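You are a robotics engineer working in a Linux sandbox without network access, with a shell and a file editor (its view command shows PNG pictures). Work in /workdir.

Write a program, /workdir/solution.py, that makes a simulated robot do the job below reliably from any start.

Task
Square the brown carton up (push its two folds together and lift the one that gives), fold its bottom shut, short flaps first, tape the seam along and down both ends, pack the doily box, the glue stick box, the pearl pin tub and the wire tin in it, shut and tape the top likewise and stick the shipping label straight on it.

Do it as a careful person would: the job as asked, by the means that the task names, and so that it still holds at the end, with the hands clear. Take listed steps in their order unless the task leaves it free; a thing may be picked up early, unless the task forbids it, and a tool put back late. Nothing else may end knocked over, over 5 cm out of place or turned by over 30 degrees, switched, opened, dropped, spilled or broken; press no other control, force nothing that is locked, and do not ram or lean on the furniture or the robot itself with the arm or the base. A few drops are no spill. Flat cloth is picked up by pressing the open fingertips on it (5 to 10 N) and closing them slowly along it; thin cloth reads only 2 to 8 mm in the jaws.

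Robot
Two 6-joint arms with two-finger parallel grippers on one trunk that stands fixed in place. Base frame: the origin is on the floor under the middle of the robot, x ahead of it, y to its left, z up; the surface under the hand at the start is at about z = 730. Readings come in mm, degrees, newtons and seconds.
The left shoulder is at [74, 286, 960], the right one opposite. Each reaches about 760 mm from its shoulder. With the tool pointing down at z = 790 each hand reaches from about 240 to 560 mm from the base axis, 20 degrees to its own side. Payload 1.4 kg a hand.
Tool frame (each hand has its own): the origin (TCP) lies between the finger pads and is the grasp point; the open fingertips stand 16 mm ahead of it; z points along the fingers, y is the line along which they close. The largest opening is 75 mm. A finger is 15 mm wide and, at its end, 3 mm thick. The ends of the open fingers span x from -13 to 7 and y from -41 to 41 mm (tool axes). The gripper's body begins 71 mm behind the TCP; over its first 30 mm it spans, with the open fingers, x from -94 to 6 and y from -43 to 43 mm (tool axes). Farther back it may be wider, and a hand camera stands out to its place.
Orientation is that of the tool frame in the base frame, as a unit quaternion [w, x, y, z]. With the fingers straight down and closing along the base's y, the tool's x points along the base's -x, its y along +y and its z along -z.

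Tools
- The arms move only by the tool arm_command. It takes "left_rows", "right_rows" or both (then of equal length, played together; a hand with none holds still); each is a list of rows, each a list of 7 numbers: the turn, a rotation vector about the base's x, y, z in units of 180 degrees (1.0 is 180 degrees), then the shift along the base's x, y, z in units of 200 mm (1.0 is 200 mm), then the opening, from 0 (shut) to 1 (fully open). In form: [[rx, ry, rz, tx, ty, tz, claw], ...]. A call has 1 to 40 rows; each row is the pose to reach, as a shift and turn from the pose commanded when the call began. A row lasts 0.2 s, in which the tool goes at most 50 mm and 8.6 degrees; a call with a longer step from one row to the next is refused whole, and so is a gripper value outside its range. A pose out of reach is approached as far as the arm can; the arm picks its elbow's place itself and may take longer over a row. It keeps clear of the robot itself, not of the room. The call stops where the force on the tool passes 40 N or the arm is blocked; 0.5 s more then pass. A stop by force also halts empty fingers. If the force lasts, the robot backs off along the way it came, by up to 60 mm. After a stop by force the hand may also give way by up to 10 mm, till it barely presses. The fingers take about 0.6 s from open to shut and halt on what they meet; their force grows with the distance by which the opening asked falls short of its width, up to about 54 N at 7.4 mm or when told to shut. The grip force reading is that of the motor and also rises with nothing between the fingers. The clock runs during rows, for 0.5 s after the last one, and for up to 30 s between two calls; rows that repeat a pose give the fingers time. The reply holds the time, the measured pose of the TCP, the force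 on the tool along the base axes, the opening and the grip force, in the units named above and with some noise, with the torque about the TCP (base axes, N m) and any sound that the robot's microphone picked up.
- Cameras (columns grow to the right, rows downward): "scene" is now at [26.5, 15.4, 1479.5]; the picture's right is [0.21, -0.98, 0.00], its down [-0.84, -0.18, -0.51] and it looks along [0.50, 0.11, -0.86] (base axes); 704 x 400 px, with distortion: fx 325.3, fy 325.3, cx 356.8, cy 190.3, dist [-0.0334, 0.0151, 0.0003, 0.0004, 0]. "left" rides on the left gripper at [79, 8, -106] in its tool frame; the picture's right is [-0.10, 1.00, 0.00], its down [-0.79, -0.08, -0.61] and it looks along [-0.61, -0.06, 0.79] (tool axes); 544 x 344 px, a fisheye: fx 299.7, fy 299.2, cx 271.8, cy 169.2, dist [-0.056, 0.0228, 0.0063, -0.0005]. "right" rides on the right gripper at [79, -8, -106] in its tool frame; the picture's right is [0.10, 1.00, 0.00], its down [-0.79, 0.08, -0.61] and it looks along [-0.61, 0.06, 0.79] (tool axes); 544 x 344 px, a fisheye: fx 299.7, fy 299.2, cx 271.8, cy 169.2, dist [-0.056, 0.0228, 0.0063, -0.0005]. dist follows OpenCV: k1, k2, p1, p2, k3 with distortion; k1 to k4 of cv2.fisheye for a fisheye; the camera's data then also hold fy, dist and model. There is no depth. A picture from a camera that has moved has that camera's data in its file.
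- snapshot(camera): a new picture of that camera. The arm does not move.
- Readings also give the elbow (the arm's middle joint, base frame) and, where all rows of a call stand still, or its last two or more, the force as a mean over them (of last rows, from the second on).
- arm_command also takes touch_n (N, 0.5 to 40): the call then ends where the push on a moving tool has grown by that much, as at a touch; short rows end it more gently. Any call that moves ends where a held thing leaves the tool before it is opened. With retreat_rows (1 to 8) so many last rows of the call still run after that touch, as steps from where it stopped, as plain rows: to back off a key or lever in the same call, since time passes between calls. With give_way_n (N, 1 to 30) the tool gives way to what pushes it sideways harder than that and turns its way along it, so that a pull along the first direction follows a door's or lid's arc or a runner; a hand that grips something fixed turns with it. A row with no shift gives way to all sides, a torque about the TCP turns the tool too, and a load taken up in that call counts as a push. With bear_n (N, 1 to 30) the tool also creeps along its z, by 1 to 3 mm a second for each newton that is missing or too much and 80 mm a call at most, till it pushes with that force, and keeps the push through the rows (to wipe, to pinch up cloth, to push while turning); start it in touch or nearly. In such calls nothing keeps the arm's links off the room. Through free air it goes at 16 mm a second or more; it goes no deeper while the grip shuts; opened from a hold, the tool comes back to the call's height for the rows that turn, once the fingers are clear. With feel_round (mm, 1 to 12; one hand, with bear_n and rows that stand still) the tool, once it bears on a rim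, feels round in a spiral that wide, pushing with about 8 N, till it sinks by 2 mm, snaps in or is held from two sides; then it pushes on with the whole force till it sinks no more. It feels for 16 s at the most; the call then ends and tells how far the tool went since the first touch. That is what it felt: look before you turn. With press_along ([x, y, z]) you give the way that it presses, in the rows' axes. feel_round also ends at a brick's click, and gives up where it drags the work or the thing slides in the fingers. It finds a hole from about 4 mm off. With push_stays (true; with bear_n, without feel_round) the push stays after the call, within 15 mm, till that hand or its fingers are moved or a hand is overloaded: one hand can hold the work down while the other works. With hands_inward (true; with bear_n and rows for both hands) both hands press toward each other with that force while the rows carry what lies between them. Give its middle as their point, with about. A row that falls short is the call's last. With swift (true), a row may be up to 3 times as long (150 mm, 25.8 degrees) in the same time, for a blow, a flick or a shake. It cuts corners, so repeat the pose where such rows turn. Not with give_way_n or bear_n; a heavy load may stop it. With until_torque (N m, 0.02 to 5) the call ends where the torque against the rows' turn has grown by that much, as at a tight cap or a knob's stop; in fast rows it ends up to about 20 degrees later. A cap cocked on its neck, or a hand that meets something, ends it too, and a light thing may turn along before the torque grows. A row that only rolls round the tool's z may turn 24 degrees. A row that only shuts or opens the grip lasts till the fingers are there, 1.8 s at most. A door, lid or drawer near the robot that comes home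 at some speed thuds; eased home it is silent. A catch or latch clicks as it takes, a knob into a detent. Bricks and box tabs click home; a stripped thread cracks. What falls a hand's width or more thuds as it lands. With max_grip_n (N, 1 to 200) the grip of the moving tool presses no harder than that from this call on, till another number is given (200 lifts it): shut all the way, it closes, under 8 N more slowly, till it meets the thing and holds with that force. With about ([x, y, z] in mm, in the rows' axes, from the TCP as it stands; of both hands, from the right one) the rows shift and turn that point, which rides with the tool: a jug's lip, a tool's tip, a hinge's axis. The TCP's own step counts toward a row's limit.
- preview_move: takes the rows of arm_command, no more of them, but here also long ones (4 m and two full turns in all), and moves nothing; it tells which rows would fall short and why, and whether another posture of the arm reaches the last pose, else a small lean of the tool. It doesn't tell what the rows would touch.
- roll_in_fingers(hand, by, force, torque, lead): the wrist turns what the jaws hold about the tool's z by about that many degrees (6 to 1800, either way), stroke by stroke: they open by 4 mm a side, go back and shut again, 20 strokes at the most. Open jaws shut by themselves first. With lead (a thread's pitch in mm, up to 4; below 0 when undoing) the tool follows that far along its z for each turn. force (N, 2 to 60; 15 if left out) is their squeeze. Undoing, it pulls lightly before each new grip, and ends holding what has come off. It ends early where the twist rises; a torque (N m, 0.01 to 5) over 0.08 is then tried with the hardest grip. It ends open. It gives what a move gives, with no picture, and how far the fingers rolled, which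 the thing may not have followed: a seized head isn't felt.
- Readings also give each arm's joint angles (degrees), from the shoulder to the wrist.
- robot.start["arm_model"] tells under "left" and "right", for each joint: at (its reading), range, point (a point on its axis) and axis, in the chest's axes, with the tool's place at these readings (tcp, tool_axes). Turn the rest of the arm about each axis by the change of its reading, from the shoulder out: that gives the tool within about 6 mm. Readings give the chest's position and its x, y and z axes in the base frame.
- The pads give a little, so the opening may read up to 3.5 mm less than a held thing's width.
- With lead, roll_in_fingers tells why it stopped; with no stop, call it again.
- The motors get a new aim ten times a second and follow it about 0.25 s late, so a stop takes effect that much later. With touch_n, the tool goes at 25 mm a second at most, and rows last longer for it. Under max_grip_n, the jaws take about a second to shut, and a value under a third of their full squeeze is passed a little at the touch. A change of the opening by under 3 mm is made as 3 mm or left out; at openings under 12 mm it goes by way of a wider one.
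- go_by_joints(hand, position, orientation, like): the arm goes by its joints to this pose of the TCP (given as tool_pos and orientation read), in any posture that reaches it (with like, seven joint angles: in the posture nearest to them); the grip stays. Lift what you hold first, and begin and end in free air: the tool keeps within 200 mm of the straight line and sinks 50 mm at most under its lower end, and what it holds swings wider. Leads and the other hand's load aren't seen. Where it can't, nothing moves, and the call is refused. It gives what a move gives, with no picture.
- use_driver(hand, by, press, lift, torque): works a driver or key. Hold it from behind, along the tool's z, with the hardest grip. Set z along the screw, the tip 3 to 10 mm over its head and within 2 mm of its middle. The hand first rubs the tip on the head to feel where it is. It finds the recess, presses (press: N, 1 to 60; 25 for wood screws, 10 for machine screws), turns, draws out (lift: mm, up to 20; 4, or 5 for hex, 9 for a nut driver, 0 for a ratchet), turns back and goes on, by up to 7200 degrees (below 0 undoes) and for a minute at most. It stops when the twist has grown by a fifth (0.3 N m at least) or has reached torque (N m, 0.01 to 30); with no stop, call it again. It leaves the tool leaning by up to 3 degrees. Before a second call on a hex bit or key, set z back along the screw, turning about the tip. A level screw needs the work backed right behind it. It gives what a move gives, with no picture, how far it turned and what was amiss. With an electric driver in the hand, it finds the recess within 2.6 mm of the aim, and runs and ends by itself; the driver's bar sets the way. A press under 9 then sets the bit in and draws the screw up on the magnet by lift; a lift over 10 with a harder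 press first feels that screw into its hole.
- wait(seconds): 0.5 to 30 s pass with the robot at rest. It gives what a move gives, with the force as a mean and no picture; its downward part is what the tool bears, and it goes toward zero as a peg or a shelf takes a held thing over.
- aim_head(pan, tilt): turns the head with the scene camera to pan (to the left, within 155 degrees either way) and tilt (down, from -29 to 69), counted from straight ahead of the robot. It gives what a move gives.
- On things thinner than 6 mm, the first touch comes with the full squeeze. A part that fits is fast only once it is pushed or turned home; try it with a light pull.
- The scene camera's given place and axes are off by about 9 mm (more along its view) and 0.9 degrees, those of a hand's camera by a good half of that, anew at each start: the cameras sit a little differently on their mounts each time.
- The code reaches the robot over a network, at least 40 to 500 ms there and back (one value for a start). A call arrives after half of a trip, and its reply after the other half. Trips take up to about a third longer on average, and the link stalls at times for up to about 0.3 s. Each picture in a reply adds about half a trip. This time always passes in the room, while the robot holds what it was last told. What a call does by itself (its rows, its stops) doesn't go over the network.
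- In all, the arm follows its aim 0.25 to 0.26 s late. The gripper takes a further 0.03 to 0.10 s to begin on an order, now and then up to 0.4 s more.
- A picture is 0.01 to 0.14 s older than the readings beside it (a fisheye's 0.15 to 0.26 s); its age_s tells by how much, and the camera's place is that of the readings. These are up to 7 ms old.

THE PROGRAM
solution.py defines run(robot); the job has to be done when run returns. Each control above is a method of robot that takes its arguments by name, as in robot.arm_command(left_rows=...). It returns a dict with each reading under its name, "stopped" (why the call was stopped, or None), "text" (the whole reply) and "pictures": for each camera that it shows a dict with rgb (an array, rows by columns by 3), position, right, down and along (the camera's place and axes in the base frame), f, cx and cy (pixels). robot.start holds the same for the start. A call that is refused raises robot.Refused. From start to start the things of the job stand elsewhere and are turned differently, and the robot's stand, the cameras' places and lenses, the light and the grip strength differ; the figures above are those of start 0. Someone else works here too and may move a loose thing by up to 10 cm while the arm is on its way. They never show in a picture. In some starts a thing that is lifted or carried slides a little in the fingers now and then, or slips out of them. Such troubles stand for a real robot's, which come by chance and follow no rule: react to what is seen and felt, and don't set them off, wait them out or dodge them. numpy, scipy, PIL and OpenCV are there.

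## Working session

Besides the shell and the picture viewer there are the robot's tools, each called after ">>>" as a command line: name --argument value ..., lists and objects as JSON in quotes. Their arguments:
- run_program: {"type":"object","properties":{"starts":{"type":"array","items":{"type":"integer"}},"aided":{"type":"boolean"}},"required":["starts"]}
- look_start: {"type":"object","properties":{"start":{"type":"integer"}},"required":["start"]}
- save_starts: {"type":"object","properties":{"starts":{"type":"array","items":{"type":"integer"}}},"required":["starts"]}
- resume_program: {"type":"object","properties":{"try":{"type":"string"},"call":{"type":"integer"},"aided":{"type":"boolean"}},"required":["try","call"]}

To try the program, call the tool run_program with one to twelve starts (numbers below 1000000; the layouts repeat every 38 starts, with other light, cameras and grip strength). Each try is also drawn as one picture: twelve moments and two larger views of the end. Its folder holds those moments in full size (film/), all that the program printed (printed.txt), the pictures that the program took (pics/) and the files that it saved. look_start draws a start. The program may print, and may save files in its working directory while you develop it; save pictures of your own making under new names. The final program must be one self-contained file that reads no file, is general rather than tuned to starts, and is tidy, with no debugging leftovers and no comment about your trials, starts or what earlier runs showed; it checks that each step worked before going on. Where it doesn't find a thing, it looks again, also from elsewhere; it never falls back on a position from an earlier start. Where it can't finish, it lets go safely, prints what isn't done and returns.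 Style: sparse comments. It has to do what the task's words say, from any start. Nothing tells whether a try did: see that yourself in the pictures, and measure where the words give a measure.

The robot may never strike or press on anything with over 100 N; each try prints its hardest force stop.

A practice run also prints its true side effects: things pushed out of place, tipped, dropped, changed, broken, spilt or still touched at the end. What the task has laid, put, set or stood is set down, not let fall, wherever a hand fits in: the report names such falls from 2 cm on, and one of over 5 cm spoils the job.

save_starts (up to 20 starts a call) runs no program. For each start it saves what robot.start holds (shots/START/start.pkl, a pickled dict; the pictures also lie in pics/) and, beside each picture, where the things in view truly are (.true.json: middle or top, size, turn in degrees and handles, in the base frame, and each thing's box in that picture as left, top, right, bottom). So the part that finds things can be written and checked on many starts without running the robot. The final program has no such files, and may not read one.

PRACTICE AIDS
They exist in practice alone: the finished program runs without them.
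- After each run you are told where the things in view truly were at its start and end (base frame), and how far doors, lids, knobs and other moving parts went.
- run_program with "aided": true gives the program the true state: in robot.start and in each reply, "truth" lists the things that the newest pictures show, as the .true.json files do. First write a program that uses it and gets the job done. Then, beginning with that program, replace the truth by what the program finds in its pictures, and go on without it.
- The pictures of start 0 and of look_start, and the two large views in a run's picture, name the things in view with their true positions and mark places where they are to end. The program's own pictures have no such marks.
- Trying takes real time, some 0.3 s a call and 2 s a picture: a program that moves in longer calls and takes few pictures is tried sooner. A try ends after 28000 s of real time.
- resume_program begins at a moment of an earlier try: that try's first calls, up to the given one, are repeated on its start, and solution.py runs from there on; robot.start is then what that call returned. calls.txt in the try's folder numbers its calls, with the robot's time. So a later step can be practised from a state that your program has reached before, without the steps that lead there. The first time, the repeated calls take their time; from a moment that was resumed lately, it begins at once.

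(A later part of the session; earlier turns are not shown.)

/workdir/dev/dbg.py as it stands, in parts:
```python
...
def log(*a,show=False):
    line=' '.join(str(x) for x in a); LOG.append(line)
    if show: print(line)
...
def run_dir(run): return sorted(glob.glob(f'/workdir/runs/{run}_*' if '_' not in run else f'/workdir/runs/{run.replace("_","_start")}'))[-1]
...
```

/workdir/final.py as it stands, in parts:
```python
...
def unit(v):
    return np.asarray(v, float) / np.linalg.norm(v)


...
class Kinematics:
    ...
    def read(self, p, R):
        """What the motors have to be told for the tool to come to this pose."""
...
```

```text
truly, at the end (base frame, mm): brown carton middle [477.0, -3.0, 777.0], turned -48.0 degrees; shipping label middle [409.0, -62.0, 826.0], turned -140.0 degrees; doily ruffle middle [214.0, 645.0, 769.0], turned 31.0 degrees; teal tape gun middle [440.0, -341.0, 759.0], turned 17.0 degrees; ribbon bow middle [320.0, 665.0, 762.0], turned 101.0 degrees; label feeder middle [553.0, 410.0, 767.0], turned -93.0 degrees; pick board middle [206.0, 687.0, 743.0], turned -79.0 degrees; doily ruffle middle [198.0, 729.0, 769.0], turned -110.0 degrees; brown carton back wall middle [375.0, -104.0, 777.0], turned to 92.7 degrees (shut 90.0, open 0.0); brown carton back top flap middle [402.0, -80.0, 823.0], turned to 90.2 degrees (shut 90.0, open 0.0); brown carton right top flap middle [470.0, -103.0, 819.0], turned to 90.4 degrees (shut 90.0, open 0.0); brown carton right wall middle [495.0, -129.0, 777.0], turned to 87.3 degrees (shut 90.0, open 0.0)
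truly, parts that move: brown carton left top flap turns from 90 (shut) to 0 (open) degrees: 0 at the start, -5.4 to 97.1 on the way, 89.9 at the end; brown carton left wall turns from 90 (shut) to 0 (open) degrees: 2 at the start, 2 to 135 on the way, 87.3 at the end; brown carton front top flap turns from 90 (shut) to 0 (open) degrees: 0 at the start, -1.3 to 90.4 on the way, 90.2 at the end; brown carton left bottom flap turns from 90 (shut) to 0 (open) degrees: 0 at the start, -5.3 to 99.4 on the way, 89.7 at the end; brown carton front bottom flap turns from 90 (shut) to 0 (open) degrees: 0 at the start, -0.2 to 90.4 on the way, 90 at the end; brown carton back wall turns from 90 (shut) to 0 (open) degrees: 178 at the start, 45 to 178 on the way, 92.7 at the end; brown carton back top flap turns from 90 (shut) to 0 (open) degrees: 0 at the start, -0.6 to 90.4 on the way, 90.2 at the end; brown carton right bottom flap turns from 90 (shut) to 0 (open) degrees: -0 at the start, -0 to 161.3 on the way, 89.7 at the end
@276 taped [1.0, 1.0, 1.0] 0.2s
@497 taped [0.95, 1.0, 1.0] 0.3s
  ~ label -3.366455078125 0.9758771929824561
  #540 take_gun:95<return_gun:252  R [ 476.8 -418.4  819.2] F[ 1.2 -1.4 -2. ] o0.0  stopped in row 4 (right hand): the held thing left the tool; the commanded pose is now the measured one 
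!! #540 Upset stopped in row 4 (right hand): the held thing left the tool; the commanded pose is now the measured one take_gun:95<return_gun:252
== done call 561 t1112 c[477, -3, 777] y-48 t90 bbf=90 btf=90 fbf=90 ftf=90 lbf=90 ltf=90 lw=87 rbf=90 rtf=90 | doily -24,-9,23 y5 t0 | glue -17,49,18 y5 t0 | pearl -8,-4,56 y33 t0 | wire -61,-9,52 y-80 t0 | shipping -5,-18,96 y88 t0

start 4061: the program ran to its end; ended at 917 s after 536 calls; force stops 0; side effects: none; picture: runs/140_start4061/film.png
truly, at the start (base frame, mm): brown carton middle [312.0, -11.0, 732.0], turned -103.0 degrees; doily box middle [418.0, 181.0, 746.0], turned -30.0 degrees; brown carton inside top [274.0, -2.0, 803.0], turned -103.0 degrees; glue stick box middle [312.0, 272.0, 741.0], turned 128.0 degrees; pearl pin tub middle [550.0, -273.0, 747.0], turned 76.0 degrees; wire tin middle [639.0, -374.0, 743.0], turned 36.0 degrees; shipping label middle [563.0, 295.0, 805.0], turned -100.0 degrees; teal tape gun middle [436.0, -485.0, 759.0], turned 21.0 degrees; brown carton left wall middle [319.0, 19.0, 738.0], turned to 2.0 degrees (shut 90.0, open 0.0); brown carton left bottom flap middle [244.0, 36.0, 738.0], turned to 0.0 degrees (shut 90.0, open 0.0); brown carton left top flap middle [394.0, 1.0, 738.0], turned to 0.0 degrees (shut 90.0, open 0.0); brown carton front bottom flap middle [233.0, 7.0, 732.0], turned to 0.0 degrees (shut 90.0, open 0.0); brown carton front top flap middle [392.0, -29.0, 732.0], turned to 0.0 degrees (shut 90.0, open 0.0); label feeder middle [588.0, 290.0, 767.0], turned -100.0 degrees; ribbon bow middle [320.0, 524.0, 762.0], turned 101.0 degrees; doily ruffle middle [214.0, 504.0, 769.0], turned 31.0 degrees
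truly, at the end (base frame, mm): brown carton middle [476.0, -9.0, 777.0], turned -51.0 degrees; shipping label middle [401.0, -65.0, 825.0], turned -140.0 degrees; doily ruffle middle [214.0, 504.0, 769.0], turned 31.0 degrees; ribbon bow middle [320.0, 524.0, 762.0], turned 101.0 degrees; doily ruffle middle [132.0, 488.0, 769.0], turned -16.0 degrees; doily ruffle middle [280.0, 604.0, 769.0], turned -63.0 degrees; doily ruffle middle [198.0, 588.0, 769.0], turned -110.0 degrees; pick board middle [206.0, 546.0, 743.0], turned -79.0 degrees; teal tape gun middle [434.0, -484.0, 759.0], turned 20.0 degrees; label feeder middle [588.0, 290.0, 767.0], turned -100.0 degrees; brown carton back wall middle [370.0, -105.0, 777.0], turned to 92.7 degrees (shut 90.0, open 0.0); brown carton back top flap middle [397.0, -82.0, 823.0], turned to 90.1 degrees (shut 90.0, open 0.0); brown carton right top flap middle [464.0, -109.0, 819.0], turned to 89.8 degrees (shut 90.0, open 0.0); brown carton right wall middle [488.0, -136.0, 777.0], turned to 87.3 degrees (shut 90.0, open 0.0)
truly, parts that move: brown carton left wall turns from 90 (shut) to 0 (open) degrees: 2 at the start, 2 to 135 on the way, 87.3 at the end; brown carton left bottom flap turns from 90 (shut) to 0 (open) degrees: 0 at the start, -5.1 to 97.5 on the way, 89.7 at the end; brown carton left top flap turns from 90 (shut) to 0 (open) degrees: 0 at the start, -5.6 to 98.2 on the way, 89.8 at the end; brown carton front bottom flap turns from 90 (shut) to 0 (open) degrees: 0 at the start, 0 to 90.4 on the way, 90 at the end; brown carton front top flap turns from 90 (shut) to 0 (open) degrees: 0 at the start, -2.6 to 90.3 on the way, 90.2 at the end; brown carton right top flap turns from 90 (shut) to 0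 (open) degrees: -0 at the start, -0 to 156.8 on the way, 89.8 at the end; brown carton right wall turns from 90 (shut) to 0 (open) degrees: 2 at the start, 2 to 91.4 on the way, 87.3 at the end; brown carton back wall turns from 90 (shut) to 0 (open) degrees: 178 at the start, 45 to 178 on the way, 92.7 at the end
@253 taped [1.0, 1.0, 1.0] 0.2s
  #287 stow:184<pack:241  L [322.8 258.5 884.3] F[-2.  -0.1 -1.8] o24.0  stopped in row 5 (left hand): the held thing left the tool; the commanded pose is now the measured one 
!! #287 Upset stopped in row 5 (left hand): the held thing left the tool; the commanded pose is now the measured one stow:184<pack:241
@482 taped [1.0, 1.0, 1.0] 0.3s
  ~ label -0.9093780517578125 0.9875346260387812
== done call 536 t917 c[476, -9, 777] y-51 t90 bbf=90 btf=90 fbf=90 ftf=90 lbf=90 ltf=90 lw=87 rbf=90 rtf=90 | doily -20,-6,23 y5 t0 | glue -7,51,18 y5 t0 | pearl -1,-1,56 y-11 t0 | wire -56,-6,52 y19 t0 | shipping -7,-22,95 y-89 t0

start 4062: the program ran to its end; ended at 1089 s after 622 calls; force stops 0; side effects: none; picture: runs/140_start4062/film.png
truly, at the start (base frame, mm): brown carton middle [304.0, -42.0, 732.0], turned -91.0 degrees; doily box middle [317.0, 188.0, 746.0], turned 38.0 degrees; brown carton inside top [264.0, -41.0, 803.0], turned -91.0 degrees; glue stick box middle [257.0, 385.0, 741.0], turned 52.0 degrees; pearl pin tub middle [527.0, -98.0, 747.0], turned -37.0 degrees; wire tin middle [637.0, -257.0, 743.0], turned 45.0 degrees; shipping label middle [512.0, 351.0, 805.0], turned -84.0 degrees; teal tape gun middle [411.0, -377.0, 759.0], turned 25.0 degrees; brown carton left wall middle [305.0, -12.0, 738.0], turned to 2.0 degrees (shut 90.0, open 0.0); brown carton left bottom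 flap middle [227.0, -10.0, 738.0], turned to 0.0 degrees (shut 90.0, open 0.0); brown carton right top flap middle [379.0, -213.0, 734.0], turned to -0.0 degrees (shut 90.0, open 0.0); brown carton right wall middle [301.0, -212.0, 734.0], turned to 2.0 degrees (shut 90.0, open 0.0); brown carton left top flap middle [382.0, -13.0, 738.0], turned to 0.0 degrees (shut 90.0, open 0.0); brown carton front bottom flap middle [223.0, -40.0, 732.0], turned to 0.0 degrees (shut 90.0, open 0.0); brown carton right bottom flap middle [224.0, -211.0, 734.0], turned to -0.0 degrees (shut 90.0, open 0.0); brown carton back top flap middle [383.0, -183.0, 741.0], turned to 0.0 degrees (shut 90.0, open 0.0)
truly, at the end (base frame, mm): brown carton middle [467.0, -1.0, 777.0], turned -51.0 degrees; shipping label middle [383.0, -55.0, 825.0], turned -144.0 degrees; teal tape gun middle [409.0, -379.0, 759.0], turned 25.0 degrees; doily ruffle middle [179.0, 610.0, 769.0], turned 31.0 degrees; ribbon bow middle [284.0, 630.0, 762.0], turned 101.0 degrees; label feeder middle [538.0, 354.0, 767.0], turned -84.0 degrees; pick board middle [171.0, 652.0, 743.0], turned -79.0 degrees; doily ruffle middle [245.0, 710.0, 769.0], turned -63.0 degrees; brown carton back wall middle [360.0, -97.0, 777.0], turned to 92.7 degrees (shut 90.0, open 0.0); brown carton back top flap middle [387.0, -75.0, 823.0], turned to 90.1 degrees (shut 90.0, open 0.0); brown carton right top flap middle [454.0, -101.0, 819.0], turned to 89.9 degrees (shut 90.0, open 0.0); brown carton right wall middle [478.0, -128.0, 777.0], turned to 87.3 degrees (shut 90.0, open 0.0)
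truly, parts that move: brown carton left wall turns from 90 (shut) to 0 (open) degrees: 2 at the start, 2 to 135 on the way, 87.3 at the end; brown carton left bottom flap turns from 90 (shut) to 0 (open) degrees: 0 at the start, -5.6 to 96.3 on the way, 89.7 at the end; brown carton right top flap turns from 90 (shut) to 0 (open) degrees: -0 at the start, -1.2 to 158 on the way, 89.9 at the end; brown carton right wall turns from 90 (shut) to 0 (open) degrees: 2 at the start, 2 to 90.7 on the way, 87.3 at the end; brown carton left top flap turns from 90 (shut) to 0 (open) degrees: 0 at the start, -6 to 96.4 on the way, 89.8 at the end; brown carton front bottom flap turns from 90 (shut) to 0 (open) degrees: 0 at the start, -0.6 to 90.4 on the way, 90 at the end; brown carton right bottom flap turns from 90 (shut) to 0 (open) degrees: -0 at the start, -0 to 161.8 on the way, 89.7 at the end; brown carton back top flap turns from 90 (shut) to 0 (open) degrees: 0 at the start, -1.1 to 90.3 on the way, 90.1 at the end
@322 taped [1.0, 1.0, 1.0] 0.2s
  #359 stow:188<pack:241 {'touch_n': 8} L [370.5  23.7 768.4] F[ 0.6 -1.2  2.6] o39.2   {'the left forearm leant on something, up to 6 N': ''}
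  #360 stow:192<pack:241 {'max_grip_n': 200} L [371.7  22.2 767.6] F[0.1 1.  1.6] o48.2   {'the left forearm leant on something, up to 6 N': ''}
@568 taped [1.0, 1.0, 1.0] 0.3s
  ~ label -2.8624038696289062 1.080274699907664
== done call 622 t1089 c[467, -1, 777] y-51 t90 bbf=90 btf=90 fbf=90 ftf=90 lbf=90 ltf=90 lw=87 rbf=90 rtf=90 | doily -24,-14,23 y5 t0 | glue -20,45,18 y6 t0 | pearl -0,-7,56 y80 t0 | wire -56,-11,52 y31 t0 | shipping -14,-28,95 y87 t0

start 4063: the program ran to its end; ended at 1033 s after 555 calls; force stops 0; side effects: none; picture: runs/140_start4063/film.png
truly, at the start (base frame, mm): brown carton middle [431.0, -73.0, 732.0], turned -81.0 degrees; doily box middle [439.0, 168.0, 746.0], turned -38.0 degrees; brown carton inside top [392.0, -79.0, 803.0], turned -81.0 degrees; glue stick box middle [353.0, 294.0, 741.0], turned 138.0 degrees; pearl pin tub middle [680.0, -191.0, 747.0], turned -45.0 degrees; wire tin middle [763.0, -317.0, 743.0], turned 114.0 degrees; shipping label middle [593.0, 283.0, 805.0], turned -83.0 degrees; brown carton front bottom flap middle [351.0, -86.0, 732.0], turned to 0.0 degrees (shut 90.0, open 0.0); brown carton left bottom flap middle [350.0, -55.0, 738.0], turned to 0.0 degrees (shut 90.0, open 0.0); brown carton back bottom flap middle [372.0, -224.0, 741.0], turned to 0.0 degrees (shut 90.0, open 0.0); brown carton left wall middle [427.0, -44.0, 738.0], turned to 2.0 degrees (shut 90.0, open 0.0); brown carton back wall middle [452.0, -212.0, 741.0], turned to 178.0 degrees (shut 90.0, open 0.0); brown carton left top flap middle [503.0, -32.0, 738.0], turned to 0.0 degrees (shut 90.0, open 0.0); brown carton front top flap middle [512.0, -61.0, 732.0], turned to 0.0 degrees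 (shut 90.0, open 0.0); brown carton back top flap middle [533.0, -199.0, 741.0], turned to 0.0 degrees (shut 90.0, open 0.0); label feeder middle [618.0, 287.0, 767.0], turned -83.0 degrees
truly, at the end (base frame, mm): brown carton middle [477.0, -9.0, 777.0], turned -51.0 degrees; glue stick box middle [442.0, -14.0, 748.0], turned 132.0 degrees; shipping label middle [404.0, -67.0, 825.0], turned -140.0 degrees; doily ruffle middle [238.0, 523.0, 769.0], turned -16.0 degrees; doily ruffle middle [320.0, 539.0, 769.0], turned 31.0 degrees; doily ruffle middle [221.0, 607.0, 769.0], turned -157.0 degrees; ribbon bow middle [426.0, 559.0, 762.0], turned 101.0 degrees; doily ruffle middle [304.0, 623.0, 769.0], turned -110.0 degrees; pick board middle [312.0, 581.0, 743.0], turned -79.0 degrees; doily ruffle middle [386.0, 639.0, 769.0], turned -63.0 degrees; teal tape gun middle [534.0, -453.0, 759.0], turned 24.0 degrees; brown carton back wall middle [370.0, -105.0, 777.0], turned to 92.7 degrees (shut 90.0, open 0.0); brown carton back top flap middle [398.0, -82.0, 823.0], turned to 90.2 degrees (shut 90.0, open 0.0); brown carton right top flap middle [464.0, -109.0, 819.0], turned to 90.5 degrees (shut 90.0, open 0.0); label feeder middle [618.0, 286.0, 767.0], turned -83.0 degrees; brown carton right wall middle [488.0, -136.0, 777.0], turned to 87.3 degrees (shut 90.0, open 0.0)
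truly, parts that move: brown carton front bottom flap turns from 90 (shut) to 0 (open) degrees: 0 at the start, 0 to 90.5 on the way, 90 at the end; brown carton left bottom flap turns from 90 (shut) to 0 (open) degrees: 0 at the start, -5.1 to 97.6 on the way, 89.7 at the end; brown carton back bottom flap turns from 90 (shut) to 0 (open) degrees: 0 at the start, -1.3 to 90.4 on the way, 90 at the end; brown carton left wall turns from 90 (shut) to 0 (open) degrees: 2 at the start, 2 to 135 on the way, 87.3 at the end; brown carton back wall turns from 90 (shut) to 0 (open) degrees: 178 at the start, 45 to 178 on the way, 92.7 at the end; brown carton left top flap turns from 90 (shut) to 0 (open) degrees: 0 at the start, -5.2 to 97.6 on the way, 89.9 at the end; brown carton front top flap turns from 90 (shut) to 0 (open) degrees: 0 at the start, -1.3 to 90.4 on the way, 90.2 at the end; brown carton back top flap turns from 90 (shut) to 0 (open) degrees: 0 at the start, -1.4 to 90.4 on the way, 90.2 at the end
!! #166 Upset the pearl pin tub has moved confirm:137<take:60
@276 taped [1.0, 1.0, 1.0] 0.3s
@501 taped [1.0, 1.0, 1.0] 0.3s
  ~ label 0.0 1.0260272391505079
== done call 555 t1033 c[477, -9, 777] y-51 t90 bbf=90 btf=90 fbf=90 ftf=90 lbf=90 ltf=90 lw=87 rbf=90 rtf=90 | doily -20,-10,23 y5 t0 | glue -22,41,18 y3 t0 | pearl -1,-3,56 y-62 t0 | wire -56,-8,52 y-30 t0 | shipping -4,-22,95 y-89 t0

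start 4064: the program ran to its end; ended at 953 s after 558 calls; force stops 0; side effects: none; picture: runs/140_start4064/film.png
truly, at the start (base frame, mm): brown carton middle [304.0, 9.0, 732.0], turned -79.0 degrees; doily box middle [443.0, 191.0, 746.0], turned 102.0 degrees; brown carton inside top [265.0, 1.0, 803.0], turned -79.0 degrees; glue stick box middle [357.0, 405.0, 741.0], turned -164.0 degrees; pearl pin tub middle [540.0, -205.0, 747.0], turned -62.0 degrees; wire tin middle [612.0, -267.0, 743.0], turned -94.0 degrees; shipping label middle [479.0, 343.0, 805.0], turned -90.0 degrees; teal tape gun middle [436.0, -415.0, 759.0], turned 21.0 degrees; brown carton left top flap middle [374.0, 53.0, 738.0], turned to 0.0 degrees (shut 90.0, open 0.0); label feeder middle [505.0, 343.0, 767.0], turned -90.0 degrees; brown carton left wall middle [298.0, 39.0, 738.0], turned to 2.0 degrees (shut 90.0, open 0.0); brown carton front top flap middle [383.0, 25.0, 732.0], turned to 0.0 degrees (shut 90.0, open 0.0); brown carton left bottom flap middle [222.0, 24.0, 738.0], turned to 0.0 degrees (shut 90.0, open 0.0); brown carton front bottom flap middle [224.0, -7.0, 732.0], turned to 0.0 degrees (shut 90.0, open 0.0); doily ruffle middle [214.0, 574.0, 769.0], turned 31.0 degrees; ribbon bow middle [320.0, 595.0, 762.0], turned 101.0 degrees
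truly, at the end (base frame, mm): brown carton middle [478.0, -13.0, 777.0], turned -52.0 degrees; shipping label middle [403.0, -69.0, 825.0], turned -140.0 degrees; doily ruffle middle [214.0, 574.0, 769.0], turned 31.0 degrees; ribbon bow middle [320.0, 595.0, 762.0], turned 101.0 degrees; doily ruffle middle [132.0, 558.0, 769.0], turned -16.0 degrees; teal tape gun middle [435.0, -415.0, 759.0], turned 22.0 degrees; label feeder middle [505.0, 343.0, 767.0], turned -90.0 degrees; pick board middle [206.0, 617.0, 743.0], turned -79.0 degrees; doily ruffle middle [198.0, 659.0, 769.0], turned -110.0 degrees; doily ruffle middle [280.0, 675.0, 769.0], turned -63.0 degrees; brown carton back wall middle [369.0, -107.0, 777.0], turned to 92.7 degrees (shut 90.0, open 0.0); brown carton back top flap middle [397.0, -85.0, 823.0], turned to 90.1 degrees (shut 90.0, open 0.0); brown carton right top flap middle [463.0, -113.0, 819.0], turned to 89.9 degrees (shut 90.0, open 0.0); brown carton right wall middle [487.0, -140.0, 777.0], turned to 87.3 degrees (shut 90.0, open 0.0)
truly, parts that move: brown carton left top flap turns from 90 (shut) to 0 (open) degrees: 0 at the start, -5.3 to 96.8 on the way, 89.8 at the end; brown carton left wall turns from 90 (shut) to 0 (open) degrees: 2 at the start, 2 to 135 on the way, 87.3 at the end; brown carton front top flap turns from 90 (shut) to 0 (open) degrees: 0 at the start, -1.4 to 90.3 on the way, 90.2 at the end; brown carton left bottom flap turns from 90 (shut) to 0 (open) degrees: 0 at the start, -5.1 to 98.9 on the way, 89.7 at the end; brown carton front bottom flap turns from 90 (shut) to 0 (open) degrees: 0 at the start, -1.5 to 90.4 on the way, 90 at the end; brown carton right bottom flap turns from 90 (shut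) to 0 (open) degrees: -0 at the start, -0 to 161.6 on the way, 89.7 at the end; brown carton back top flap turns from 90 (shut) to 0 (open) degrees: 0 at the start, -1.7 to 90.3 on the way, 90.1 at the end; brown carton back wall turns from 90 (shut) to 0 (open) degrees: 178 at the start, 45 to 178 on the way, 92.7 at the end
  #212 take_gun:95<park:168  R [ 401.2 -444.1  821. ] F[-0.2  0.4 -1.3] o0.0  stopped in row 5 (right hand): the held thing left the tool; the commanded pose is now the measured one 
!! #212 Upset stopped in row 5 (right hand): the held thing left the tool; the commanded pose is now the measured one take_gun:95<park:168
@292 taped [1.0, 1.0, 1.0] 0.3s
@506 taped [1.0, 1.0, 1.0] 0.3s
  ~ label 0.0 1.0263734995383196
== done call 558 t953 c[478, -13, 777] y-52 t90 bbf=90 btf=90 fbf=90 ftf=90 lbf=90 ltf=90 lw=87 rbf=90 rtf=90 | doily -24,-9,23 y5 t0 | glue 4,50,18 y7 t0 | pearl -0,-4,56 y38 t0 | wire -53,-10,52 y57 t0 | shipping -5,-22,95 y-88 t0

start 4065: the program ran to its end; ended at 1010 s after 540 calls; force stops 0; side effects: none; picture: runs/140_start4065/film.png
truly, at the start (base frame, mm): brown carton middle [374.0, -62.0, 732.0], turned -79.0 degrees; doily box middle [461.0, 132.0, 746.0], turned -39.0 degrees; brown carton inside top [335.0, -69.0, 803.0], turned -79.0 degrees; glue stick box middle [486.0, 372.0, 741.0], turned 38.0 degrees; pearl pin tub middle [612.0, -283.0, 747.0], turned -78.0 degrees; wire tin middle [753.0, -391.0, 743.0], turned -34.0 degrees; shipping label middle [549.0, 273.0, 805.0], turned -90.0 degrees; doily ruffle middle [285.0, 504.0, 769.0], turned 31.0 degrees; ribbon bow middle [390.0, 524.0, 762.0], turned 101.0 degrees; doily ruffle middle [351.0, 604.0, 769.0], turned -63.0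 degrees; doily ruffle middle [268.0, 588.0, 769.0], turned -110.0 degrees; doily ruffle middle [202.0, 488.0, 769.0], turned -16.0 degrees; pick board middle [277.0, 546.0, 743.0], turned -79.0 degrees; doily ruffle middle [186.0, 572.0, 769.0], turned -157.0 degrees; teal tape gun middle [507.0, -485.0, 759.0], turned 21.0 degrees; brown carton right bottom flap middle [331.0, -243.0, 734.0], turned to -0.0 degrees (shut 90.0, open 0.0)
truly, at the end (base frame, mm): brown carton middle [476.0, -7.0, 777.0], turned -53.0 degrees; shipping label middle [403.0, -65.0, 826.0], turned -142.0 degrees; doily ruffle middle [285.0, 504.0, 769.0], turned 31.0 degrees; doily ruffle middle [202.0, 488.0, 769.0], turned -16.0 degrees; ribbon bow middle [390.0, 524.0, 762.0], turned 101.0 degrees; doily ruffle middle [268.0, 588.0, 769.0], turned -110.0 degrees; doily ruffle middle [186.0, 572.0, 769.0], turned -157.0 degrees; pick board middle [277.0, 546.0, 743.0], turned -79.0 degrees; doily ruffle middle [351.0, 604.0, 769.0], turned -63.0 degrees; teal tape gun middle [501.0, -486.0, 759.0], turned 21.0 degrees; label feeder middle [575.0, 273.0, 767.0], turned -90.0 degrees; brown carton back wall middle [366.0, -99.0, 777.0], turned to 92.7 degrees (shut 90.0, open 0.0); brown carton back top flap middle [394.0, -78.0, 823.0], turned to 90.1 degrees (shut 90.0, open 0.0); brown carton right top flap middle [460.0, -107.0, 819.0], turned to 89.8 degrees (shut 90.0, open 0.0); brown carton right wall middle [483.0, -134.0, 777.0], turned to 87.3 degrees (shut 90.0, open 0.0)
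truly, parts that move: brown carton right bottom flap turns from 90 (shut) to 0 (open) degrees: -0 at the start, -0 to 159.5 on the way, 89.7 at the end; brown carton back bottom flap turns from 90 (shut) to 0 (open) degrees: 0 at the start, -1.3 to 90.3 on the way, 90 at the end; brown carton left wall turns from 90 (shut) to 0 (open) degrees: 2 at the start, 2 to 135 on the way, 87.3 at the end; brown carton left top flap turns from 90 (shut) to 0 (open) degrees: 0 at the start, -5.5 to 95.7 on the way, 89.8 at the end; brown carton left bottom flap turns from 90 (shut) to 0 (open) degrees: 0 at the start, -5.1 to 97.7 on the way, 89.7 at the end; brown carton front top flap turns from 90 (shut) to 0 (open) degrees: 0 at the start, -4.4 to 90.3 on the way, 90.2 at the end; brown carton front bottom flap turns from 90 (shut) to 0 (open) degrees: 0 at the start, 0 to 90.5 on the way, 90 at the end; brown carton back wall turns from 90 (shut) to 0 (open) degrees: 178 at the start, 45 to 178 on the way, 92.7 at the end
@272 taped [1.0, 1.0, 1.0] 0.2s
@486 taped [1.0, 1.0, 1.0] 0.3s
  ~ label 0.0 0.9867266851338874
== done call 540 t1010 c[476, -7, 777] y-53 t90 bbf=90 btf=90 fbf=90 ftf=90 lbf=90 ltf=90 lw=87 rbf=90 rtf=90 | doily -20,-6,23 y8 t0 | glue -19,52,18 y6 t0 | pearl 3,3,56 y34 t0 | wire -50,-7,52 y-47 t0 | shipping -1,-22,96 y-89 t0

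start 4066: the program ran to its end; ended at 946 s after 547 calls; force stops 0; side effects: none; picture: runs/140_start4066/film.png
truly, at the start (base frame, mm): brown carton middle [324.0, -78.0, 732.0], turned -70.0 degrees; doily box middle [226.0, 128.0, 746.0], turned -132.0 degrees; brown carton inside top [286.0, -91.0, 803.0], turned -70.0 degrees; glue stick box middle [236.0, 282.0, 741.0], turned 23.0 degrees; pearl pin tub middle [581.0, -277.0, 747.0], turned -10.0 degrees; wire tin middle [639.0, -344.0, 743.0], turned -171.0 degrees; shipping label middle [521.0, 232.0, 805.0], turned -92.0 degrees; brown carton left top flap middle [386.0, -23.0, 738.0], turned to 0.0 degrees (shut 90.0, open 0.0); brown carton left wall middle [313.0, -49.0, 738.0], turned to 2.0 degrees (shut 90.0, open 0.0); teal tape gun middle [451.0, -472.0, 759.0], turned 24.0 degrees; brown carton front top flap middle [400.0, -50.0, 732.0], turned to 0.0 degrees (shut 90.0, open 0.0); brown carton left bottom flap middle [241.0, -75.0, 738.0], turned to 0.0 degrees (shut 90.0, open 0.0); brown carton front bottom flap middle [247.0, -105.0, 732.0], turned to 0.0 degrees (shut 90.0, open 0.0); label feeder middle [547.0, 231.0, 767.0], turned -92.0 degrees; brown carton right bottom flap middle [308.0, -264.0, 734.0], turned to -0.0 degrees (shut 90.0, open 0.0); brown carton back top flap middle [447.0, -182.0, 741.0], turned to 0.0 degrees (shut 90.0, open 0.0)
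truly, at the end (base frame, mm): brown carton middle [476.0, -12.0, 777.0], turned -49.0 degrees; shipping label middle [404.0, -70.0, 825.0], turned -140.0 degrees; doily ruffle middle [214.0, 504.0, 769.0], turned 31.0 degrees; ribbon bow middle [320.0, 524.0, 762.0], turned 101.0 degrees; doily ruffle middle [132.0, 488.0, 769.0], turned -16.0 degrees; doily ruffle middle [280.0, 604.0, 769.0], turned -63.0 degrees; doily ruffle middle [198.0, 588.0, 769.0], turned -110.0 degrees; pick board middle [206.0, 546.0, 743.0], turned -79.0 degrees; teal tape gun middle [450.0, -471.0, 759.0], turned 25.0 degrees; label feeder middle [547.0, 231.0, 767.0], turned -92.0 degrees; brown carton back wall middle [373.0, -112.0, 777.0], turned to 92.7 degrees (shut 90.0, open 0.0); brown carton back top flap middle [399.0, -88.0, 823.0], turned to 90.1 degrees (shut 90.0, open 0.0); brown carton right top flap middle [467.0, -113.0, 819.0], turned to 89.9 degrees (shut 90.0, open 0.0); brown carton right wall middle [492.0, -138.0, 777.0], turned to 87.3 degrees (shut 90.0, open 0.0)
truly, parts that move: brown carton left top flap turns from 90 (shut) to 0 (open) degrees: 0 at the start, -5.4 to 95.6 on the way, 89.8 at the end; brown carton left wall turns from 90 (shut) to 0 (open) degrees: 2 at the start, 2 to 135 on the way, 87.3 at the end; brown carton front top flap turns from 90 (shut) to 0 (open) degrees: 0 at the start, -1.3 to 90.3 on the way, 90.2 at the end; brown carton left bottom flap turns from 90 (shut) to 0 (open) degrees: 0 at the start, -5.2 to 97.7 on the way, 89.7 at the end; brown carton front bottom flap turns from 90 (shut) to 0 (open) degrees: 0 at the start, -0.5 to 90.4 on the way, 90 at the end; brown carton right bottom flap turns from 90 (shut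) to 0 (open) degrees: -0 at the start, -0 to 159.9 on the way, 89.7 at the end; brown carton back top flap turns from 90 (shut) to 0 (open) degrees: 0 at the start, -1.2 to 90.3 on the way, 90.1 at the end; brown carton back bottom flap turns from 90 (shut) to 0 (open) degrees: 0 at the start, -1.3 to 90.3 on the way, 90 at the end
  #186 set_down:129<relocate:148  R [ 501.3 -315.8  798. ] F[ 1.  -0.1 -0.8] o35.5  stopped in row 8 (right hand): the held thing left the tool; the commanded pose is now the measured one 
!! #186 Upset stopped in row 8 (right hand): the held thing left the tool; the commanded pose is now the measured one set_down:129<relocate:148
@282 taped [1.0, 1.0, 1.0] 0.3s
@497 taped [1.0, 1.0, 1.0] 0.3s
  ~ label -2.2457427978515625 1.0190443213296398
== done call 547 t946 c[476, -12, 777] y-49 t90 bbf=90 btf=90 fbf=90 ftf=90 lbf=90 ltf=90 lw=87 rbf=90 rtf=90 | doily -22,-8,23 y4 t0 | glue -17,49,18 y5 t0 | pearl -4,-5,56 y80 t0 | wire -57,-7,52 y50 t180 | shipping -7,-21,95 y89 t0
```

```bash
cd /workdir/runs; python3 - <<'E'
import glob,re,numpy as np
R=[]
for f in glob.glob('1[1-4]*/log.txt'):
    m=re.search(r'== done.*shipping (-?\d+),(-?\d+),(\d+) y(-?\d+) t(\S+)',open(f).read())
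    if m:
        u,v,z,y=map(int,m.groups()[:4]); d=(y+180)%180-90
        R.append((u,v,z,d,-v+38+57*abs(np.sin(np.radians(d))),f))
A=np.array([r[:5] for r in R]); print(len(A)); print(np.percentile(A,[0,5,50,95,100],axis=0).round(1))
print([ (r[5][:14],round(r[4]),r[3]) for r in sorted(R,key=lambda r:-r[4])[:6]])
print([ (r[5][:14],round(r[4]),r[3]) for r in sorted(R,key=lambda r:-abs(r[3]))[:6]])
E
python3 - <<'E'
import cv2
a=cv2.imread('/workdir/start0/pics/000_scene.png'); print(a.shape)
E
cd ../dev; python3 - <<'E'
from dbg import *
V=pickle.load(open(run_dir('140_4062')+'/views.pkl','rb'))
best=[]
for n,r in V.items():
    if r['name']!='scene':
        d=vec(760,-20,870)-r['p']; best.append((np.linalg.norm(d)+600*(1-unit(d)@r['R'][:,2]),n))
print(sorted(best)[:4])
E
```

```text
99
[[-14.  -28.   95.   -4.   56. ]
 [-10.1 -23.   95.   -2.   57. ]
 [ -4.  -20.   95.    1.   60. ]
 [ -1.  -18.   96.    4.   63.1]
 [  1.  -17.   96.    5.   69. ]]
[('140_start4062/', 69, -3), ('132_start4026/', 67, -4), ('126_start4005/', 66, 5), ('126_start4008/', 64, 4), ('126_start4001/', 64, 5), ('139_start2065/', 63, 0)]
[('126_start4001/', 64, 5), ('126_start4005/', 66, 5), ('126_start4003/', 62, 4), ('132_start4026/', 67, -4), ('128_start4015/', 62, -4), ('115_start21/lo', 63, 4)]
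(400, 704, 3)
[(np.float64(550.3244855685034), 235), (np.float64(557.5241641104105), 59), (np.float64(576.6784668924668), 566), (np.float64(583.3240268813036), 320)]
```

```bash
cd /workdir; python3 build.py; grep -n "trace\|TRACE\|# dev\|truth\|open(\|pickle\|print(" final.py; grep -n "#" final.py | cut -c1-170; python3 -m pyflakes final.py 2>&1 | head
```

```text
2334 lines; longest 146 ; unused: [] ; twice: set()
533:def footprint(blocks, spacing=20):
1013:        own = cv2.convexHull(view.cam.project(footprint(prisms(FLAT, *self.places[FLAT]) + (0, 0, 0, 50, 50, 0, 0))).astype(np.int32))
1244:        body = footprint(prisms(eyes.lies[name], c, yaw), 30)
1556:        if footprint(prisms(lie, *gun))[:, 0].min() < 168:
1569:        items = [footprint(prisms(name, *eyes.places[name])) for name in SIZE if name in eyes.places]
1576:            if inside[cells(roll)] > 48 and gaps(footprint(body), avoid).min() > 14:
1618:        body = (footprint(prisms(self.eyes.lies[GUN], Z * TABLE, 0), 40) - Z * (TABLE + HANDLE) - self.hold[0]) @ self.hold[1]
1843:                free = room[cells(footprint(prisms(name, c, yaw), 30))].min()
2125:                inside = gaps(footprint(prisms(name, *eyes.places[name])), zone).min() < 10
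2143:        fixed = footprint(self.eyes.blocks(FLAT, *SIZE))
2331:            print(f'Stopped: {reason}. Not done:', ', '.join(step[0] for step in steps[k:]))
2333:    print('The carton is packed, taped and labelled.')
18:# --- Arms and cameras ---
23:STIFFNESS = np.array([270.0, 310, 270, 15.5, 12.2, 9.3])  # N m per radian
24:FLEX = np.array([0, 0.12, 0.05, 0.5, 0.75, 1.0])  # degrees per N m that the motors don't read
25:LEAST_BEND = 12.0  # of the elbow
117:        self.error = np.zeros(12)  # joint offsets, then shift and turn of the arm's base
118:        self.load = 0.0, np.zeros(3)  # weight in the hand, and its place in the tool's frame
483:# --- Things and the room between them ---
487:TALL, LOW = 161.5, 92.75  # the upper long hinges, with the lower flaps open and shut
493:FALLEN = {GUN: (UPTURNED_GUN,)}  # the other ways in which a thing may lie
495:# Upright prisms in each thing's own frame: middle x and y, turn, length, width, corner radius, height.
502:SHAPE[CARTON] = [(0, 0, 0, 227, 167, 0, 172)]  # with room for its flaps to lean
568:# --- The carton's outline ---
707:# --- Colours ---
710:PALE = 0.3  # paper and walls are less brown than this
711:LIGHT_BLUE = vec(-0.08, 0.09)  # the table's colour, for a camera that shows it white
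725:# The convex coloured parts of each thing, in its own frame.
943:# --- Finding things ---
946:HIDDEN = 190  # up to this x the robot's own plate hides the table from the head
976:        self.backdrop = False  # where the head's usual picture is brown without the carton
1029:            if name == TUB and GUN in self.places:  # the gun's hub looks like the tub's lid
1031:            if name == LABEL:  # and white between the black fingers like the label
1077:            if before and max(apart(before, (c, yaw), 180)) < 6:  # the head has since seen it there again
1159:# --- Handling the carton ---
1163:# Where the carton stands for its bottom, halfway through its turn, for packing and for its top.
1410:        if self.snagged:  # long flaps that lean inward bar the short one's way
1431:        # The left hand straddles the far long flap: one finger folds the short flap, the other will back the carton.
1502:        # The axis lies nearer than the centre of mass, so that the weight helps.
1514:# --- Taping ---
1516:# In the gun's frame, whose origin is its middle at the handle's height.
1547:    hold = None  # the tool's pose in the gun's frame while the gun is in the hand
1548:    cut = None  # the level of the seam whose tape was cut off last
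1689:        # The far finger sweeps in from the side, so that it catches its flap however far that has sprung back.
1695:        offset = np.clip(roller()[0] + 5 - end, -14, 8)  # the wall tells where the roller truly is
1714:        # Tilting the gun back brings its blade onto the tape.
1734:# --- Packing and labelling ---
1737:# In the carton: the middle along and across, the height of the bed, and the hand's pitch and roll.
1762:    held = None  # the item in a hand: its name, and its middle and axes in the tool's frame
1763:    stowed = None  # the item last set down in the carton
1764:    retrievals = ()  # the items tried for after a fall into the carton
1773:            height = max(GRIP_HEIGHT[name], np.interp(pitch, (31, 58, 60, 62), (0, 27, 29.5, 34.5)))  # the camera clears the table
1778:                spare = heading(ahead) * (12 if pitch < 50 else 0)  # a stretched arm isn't where it reads
2032:# --- The job ---
2038:        self.carton = None  # its place and skew when last seen
python3.13: No module named pyflakes
```

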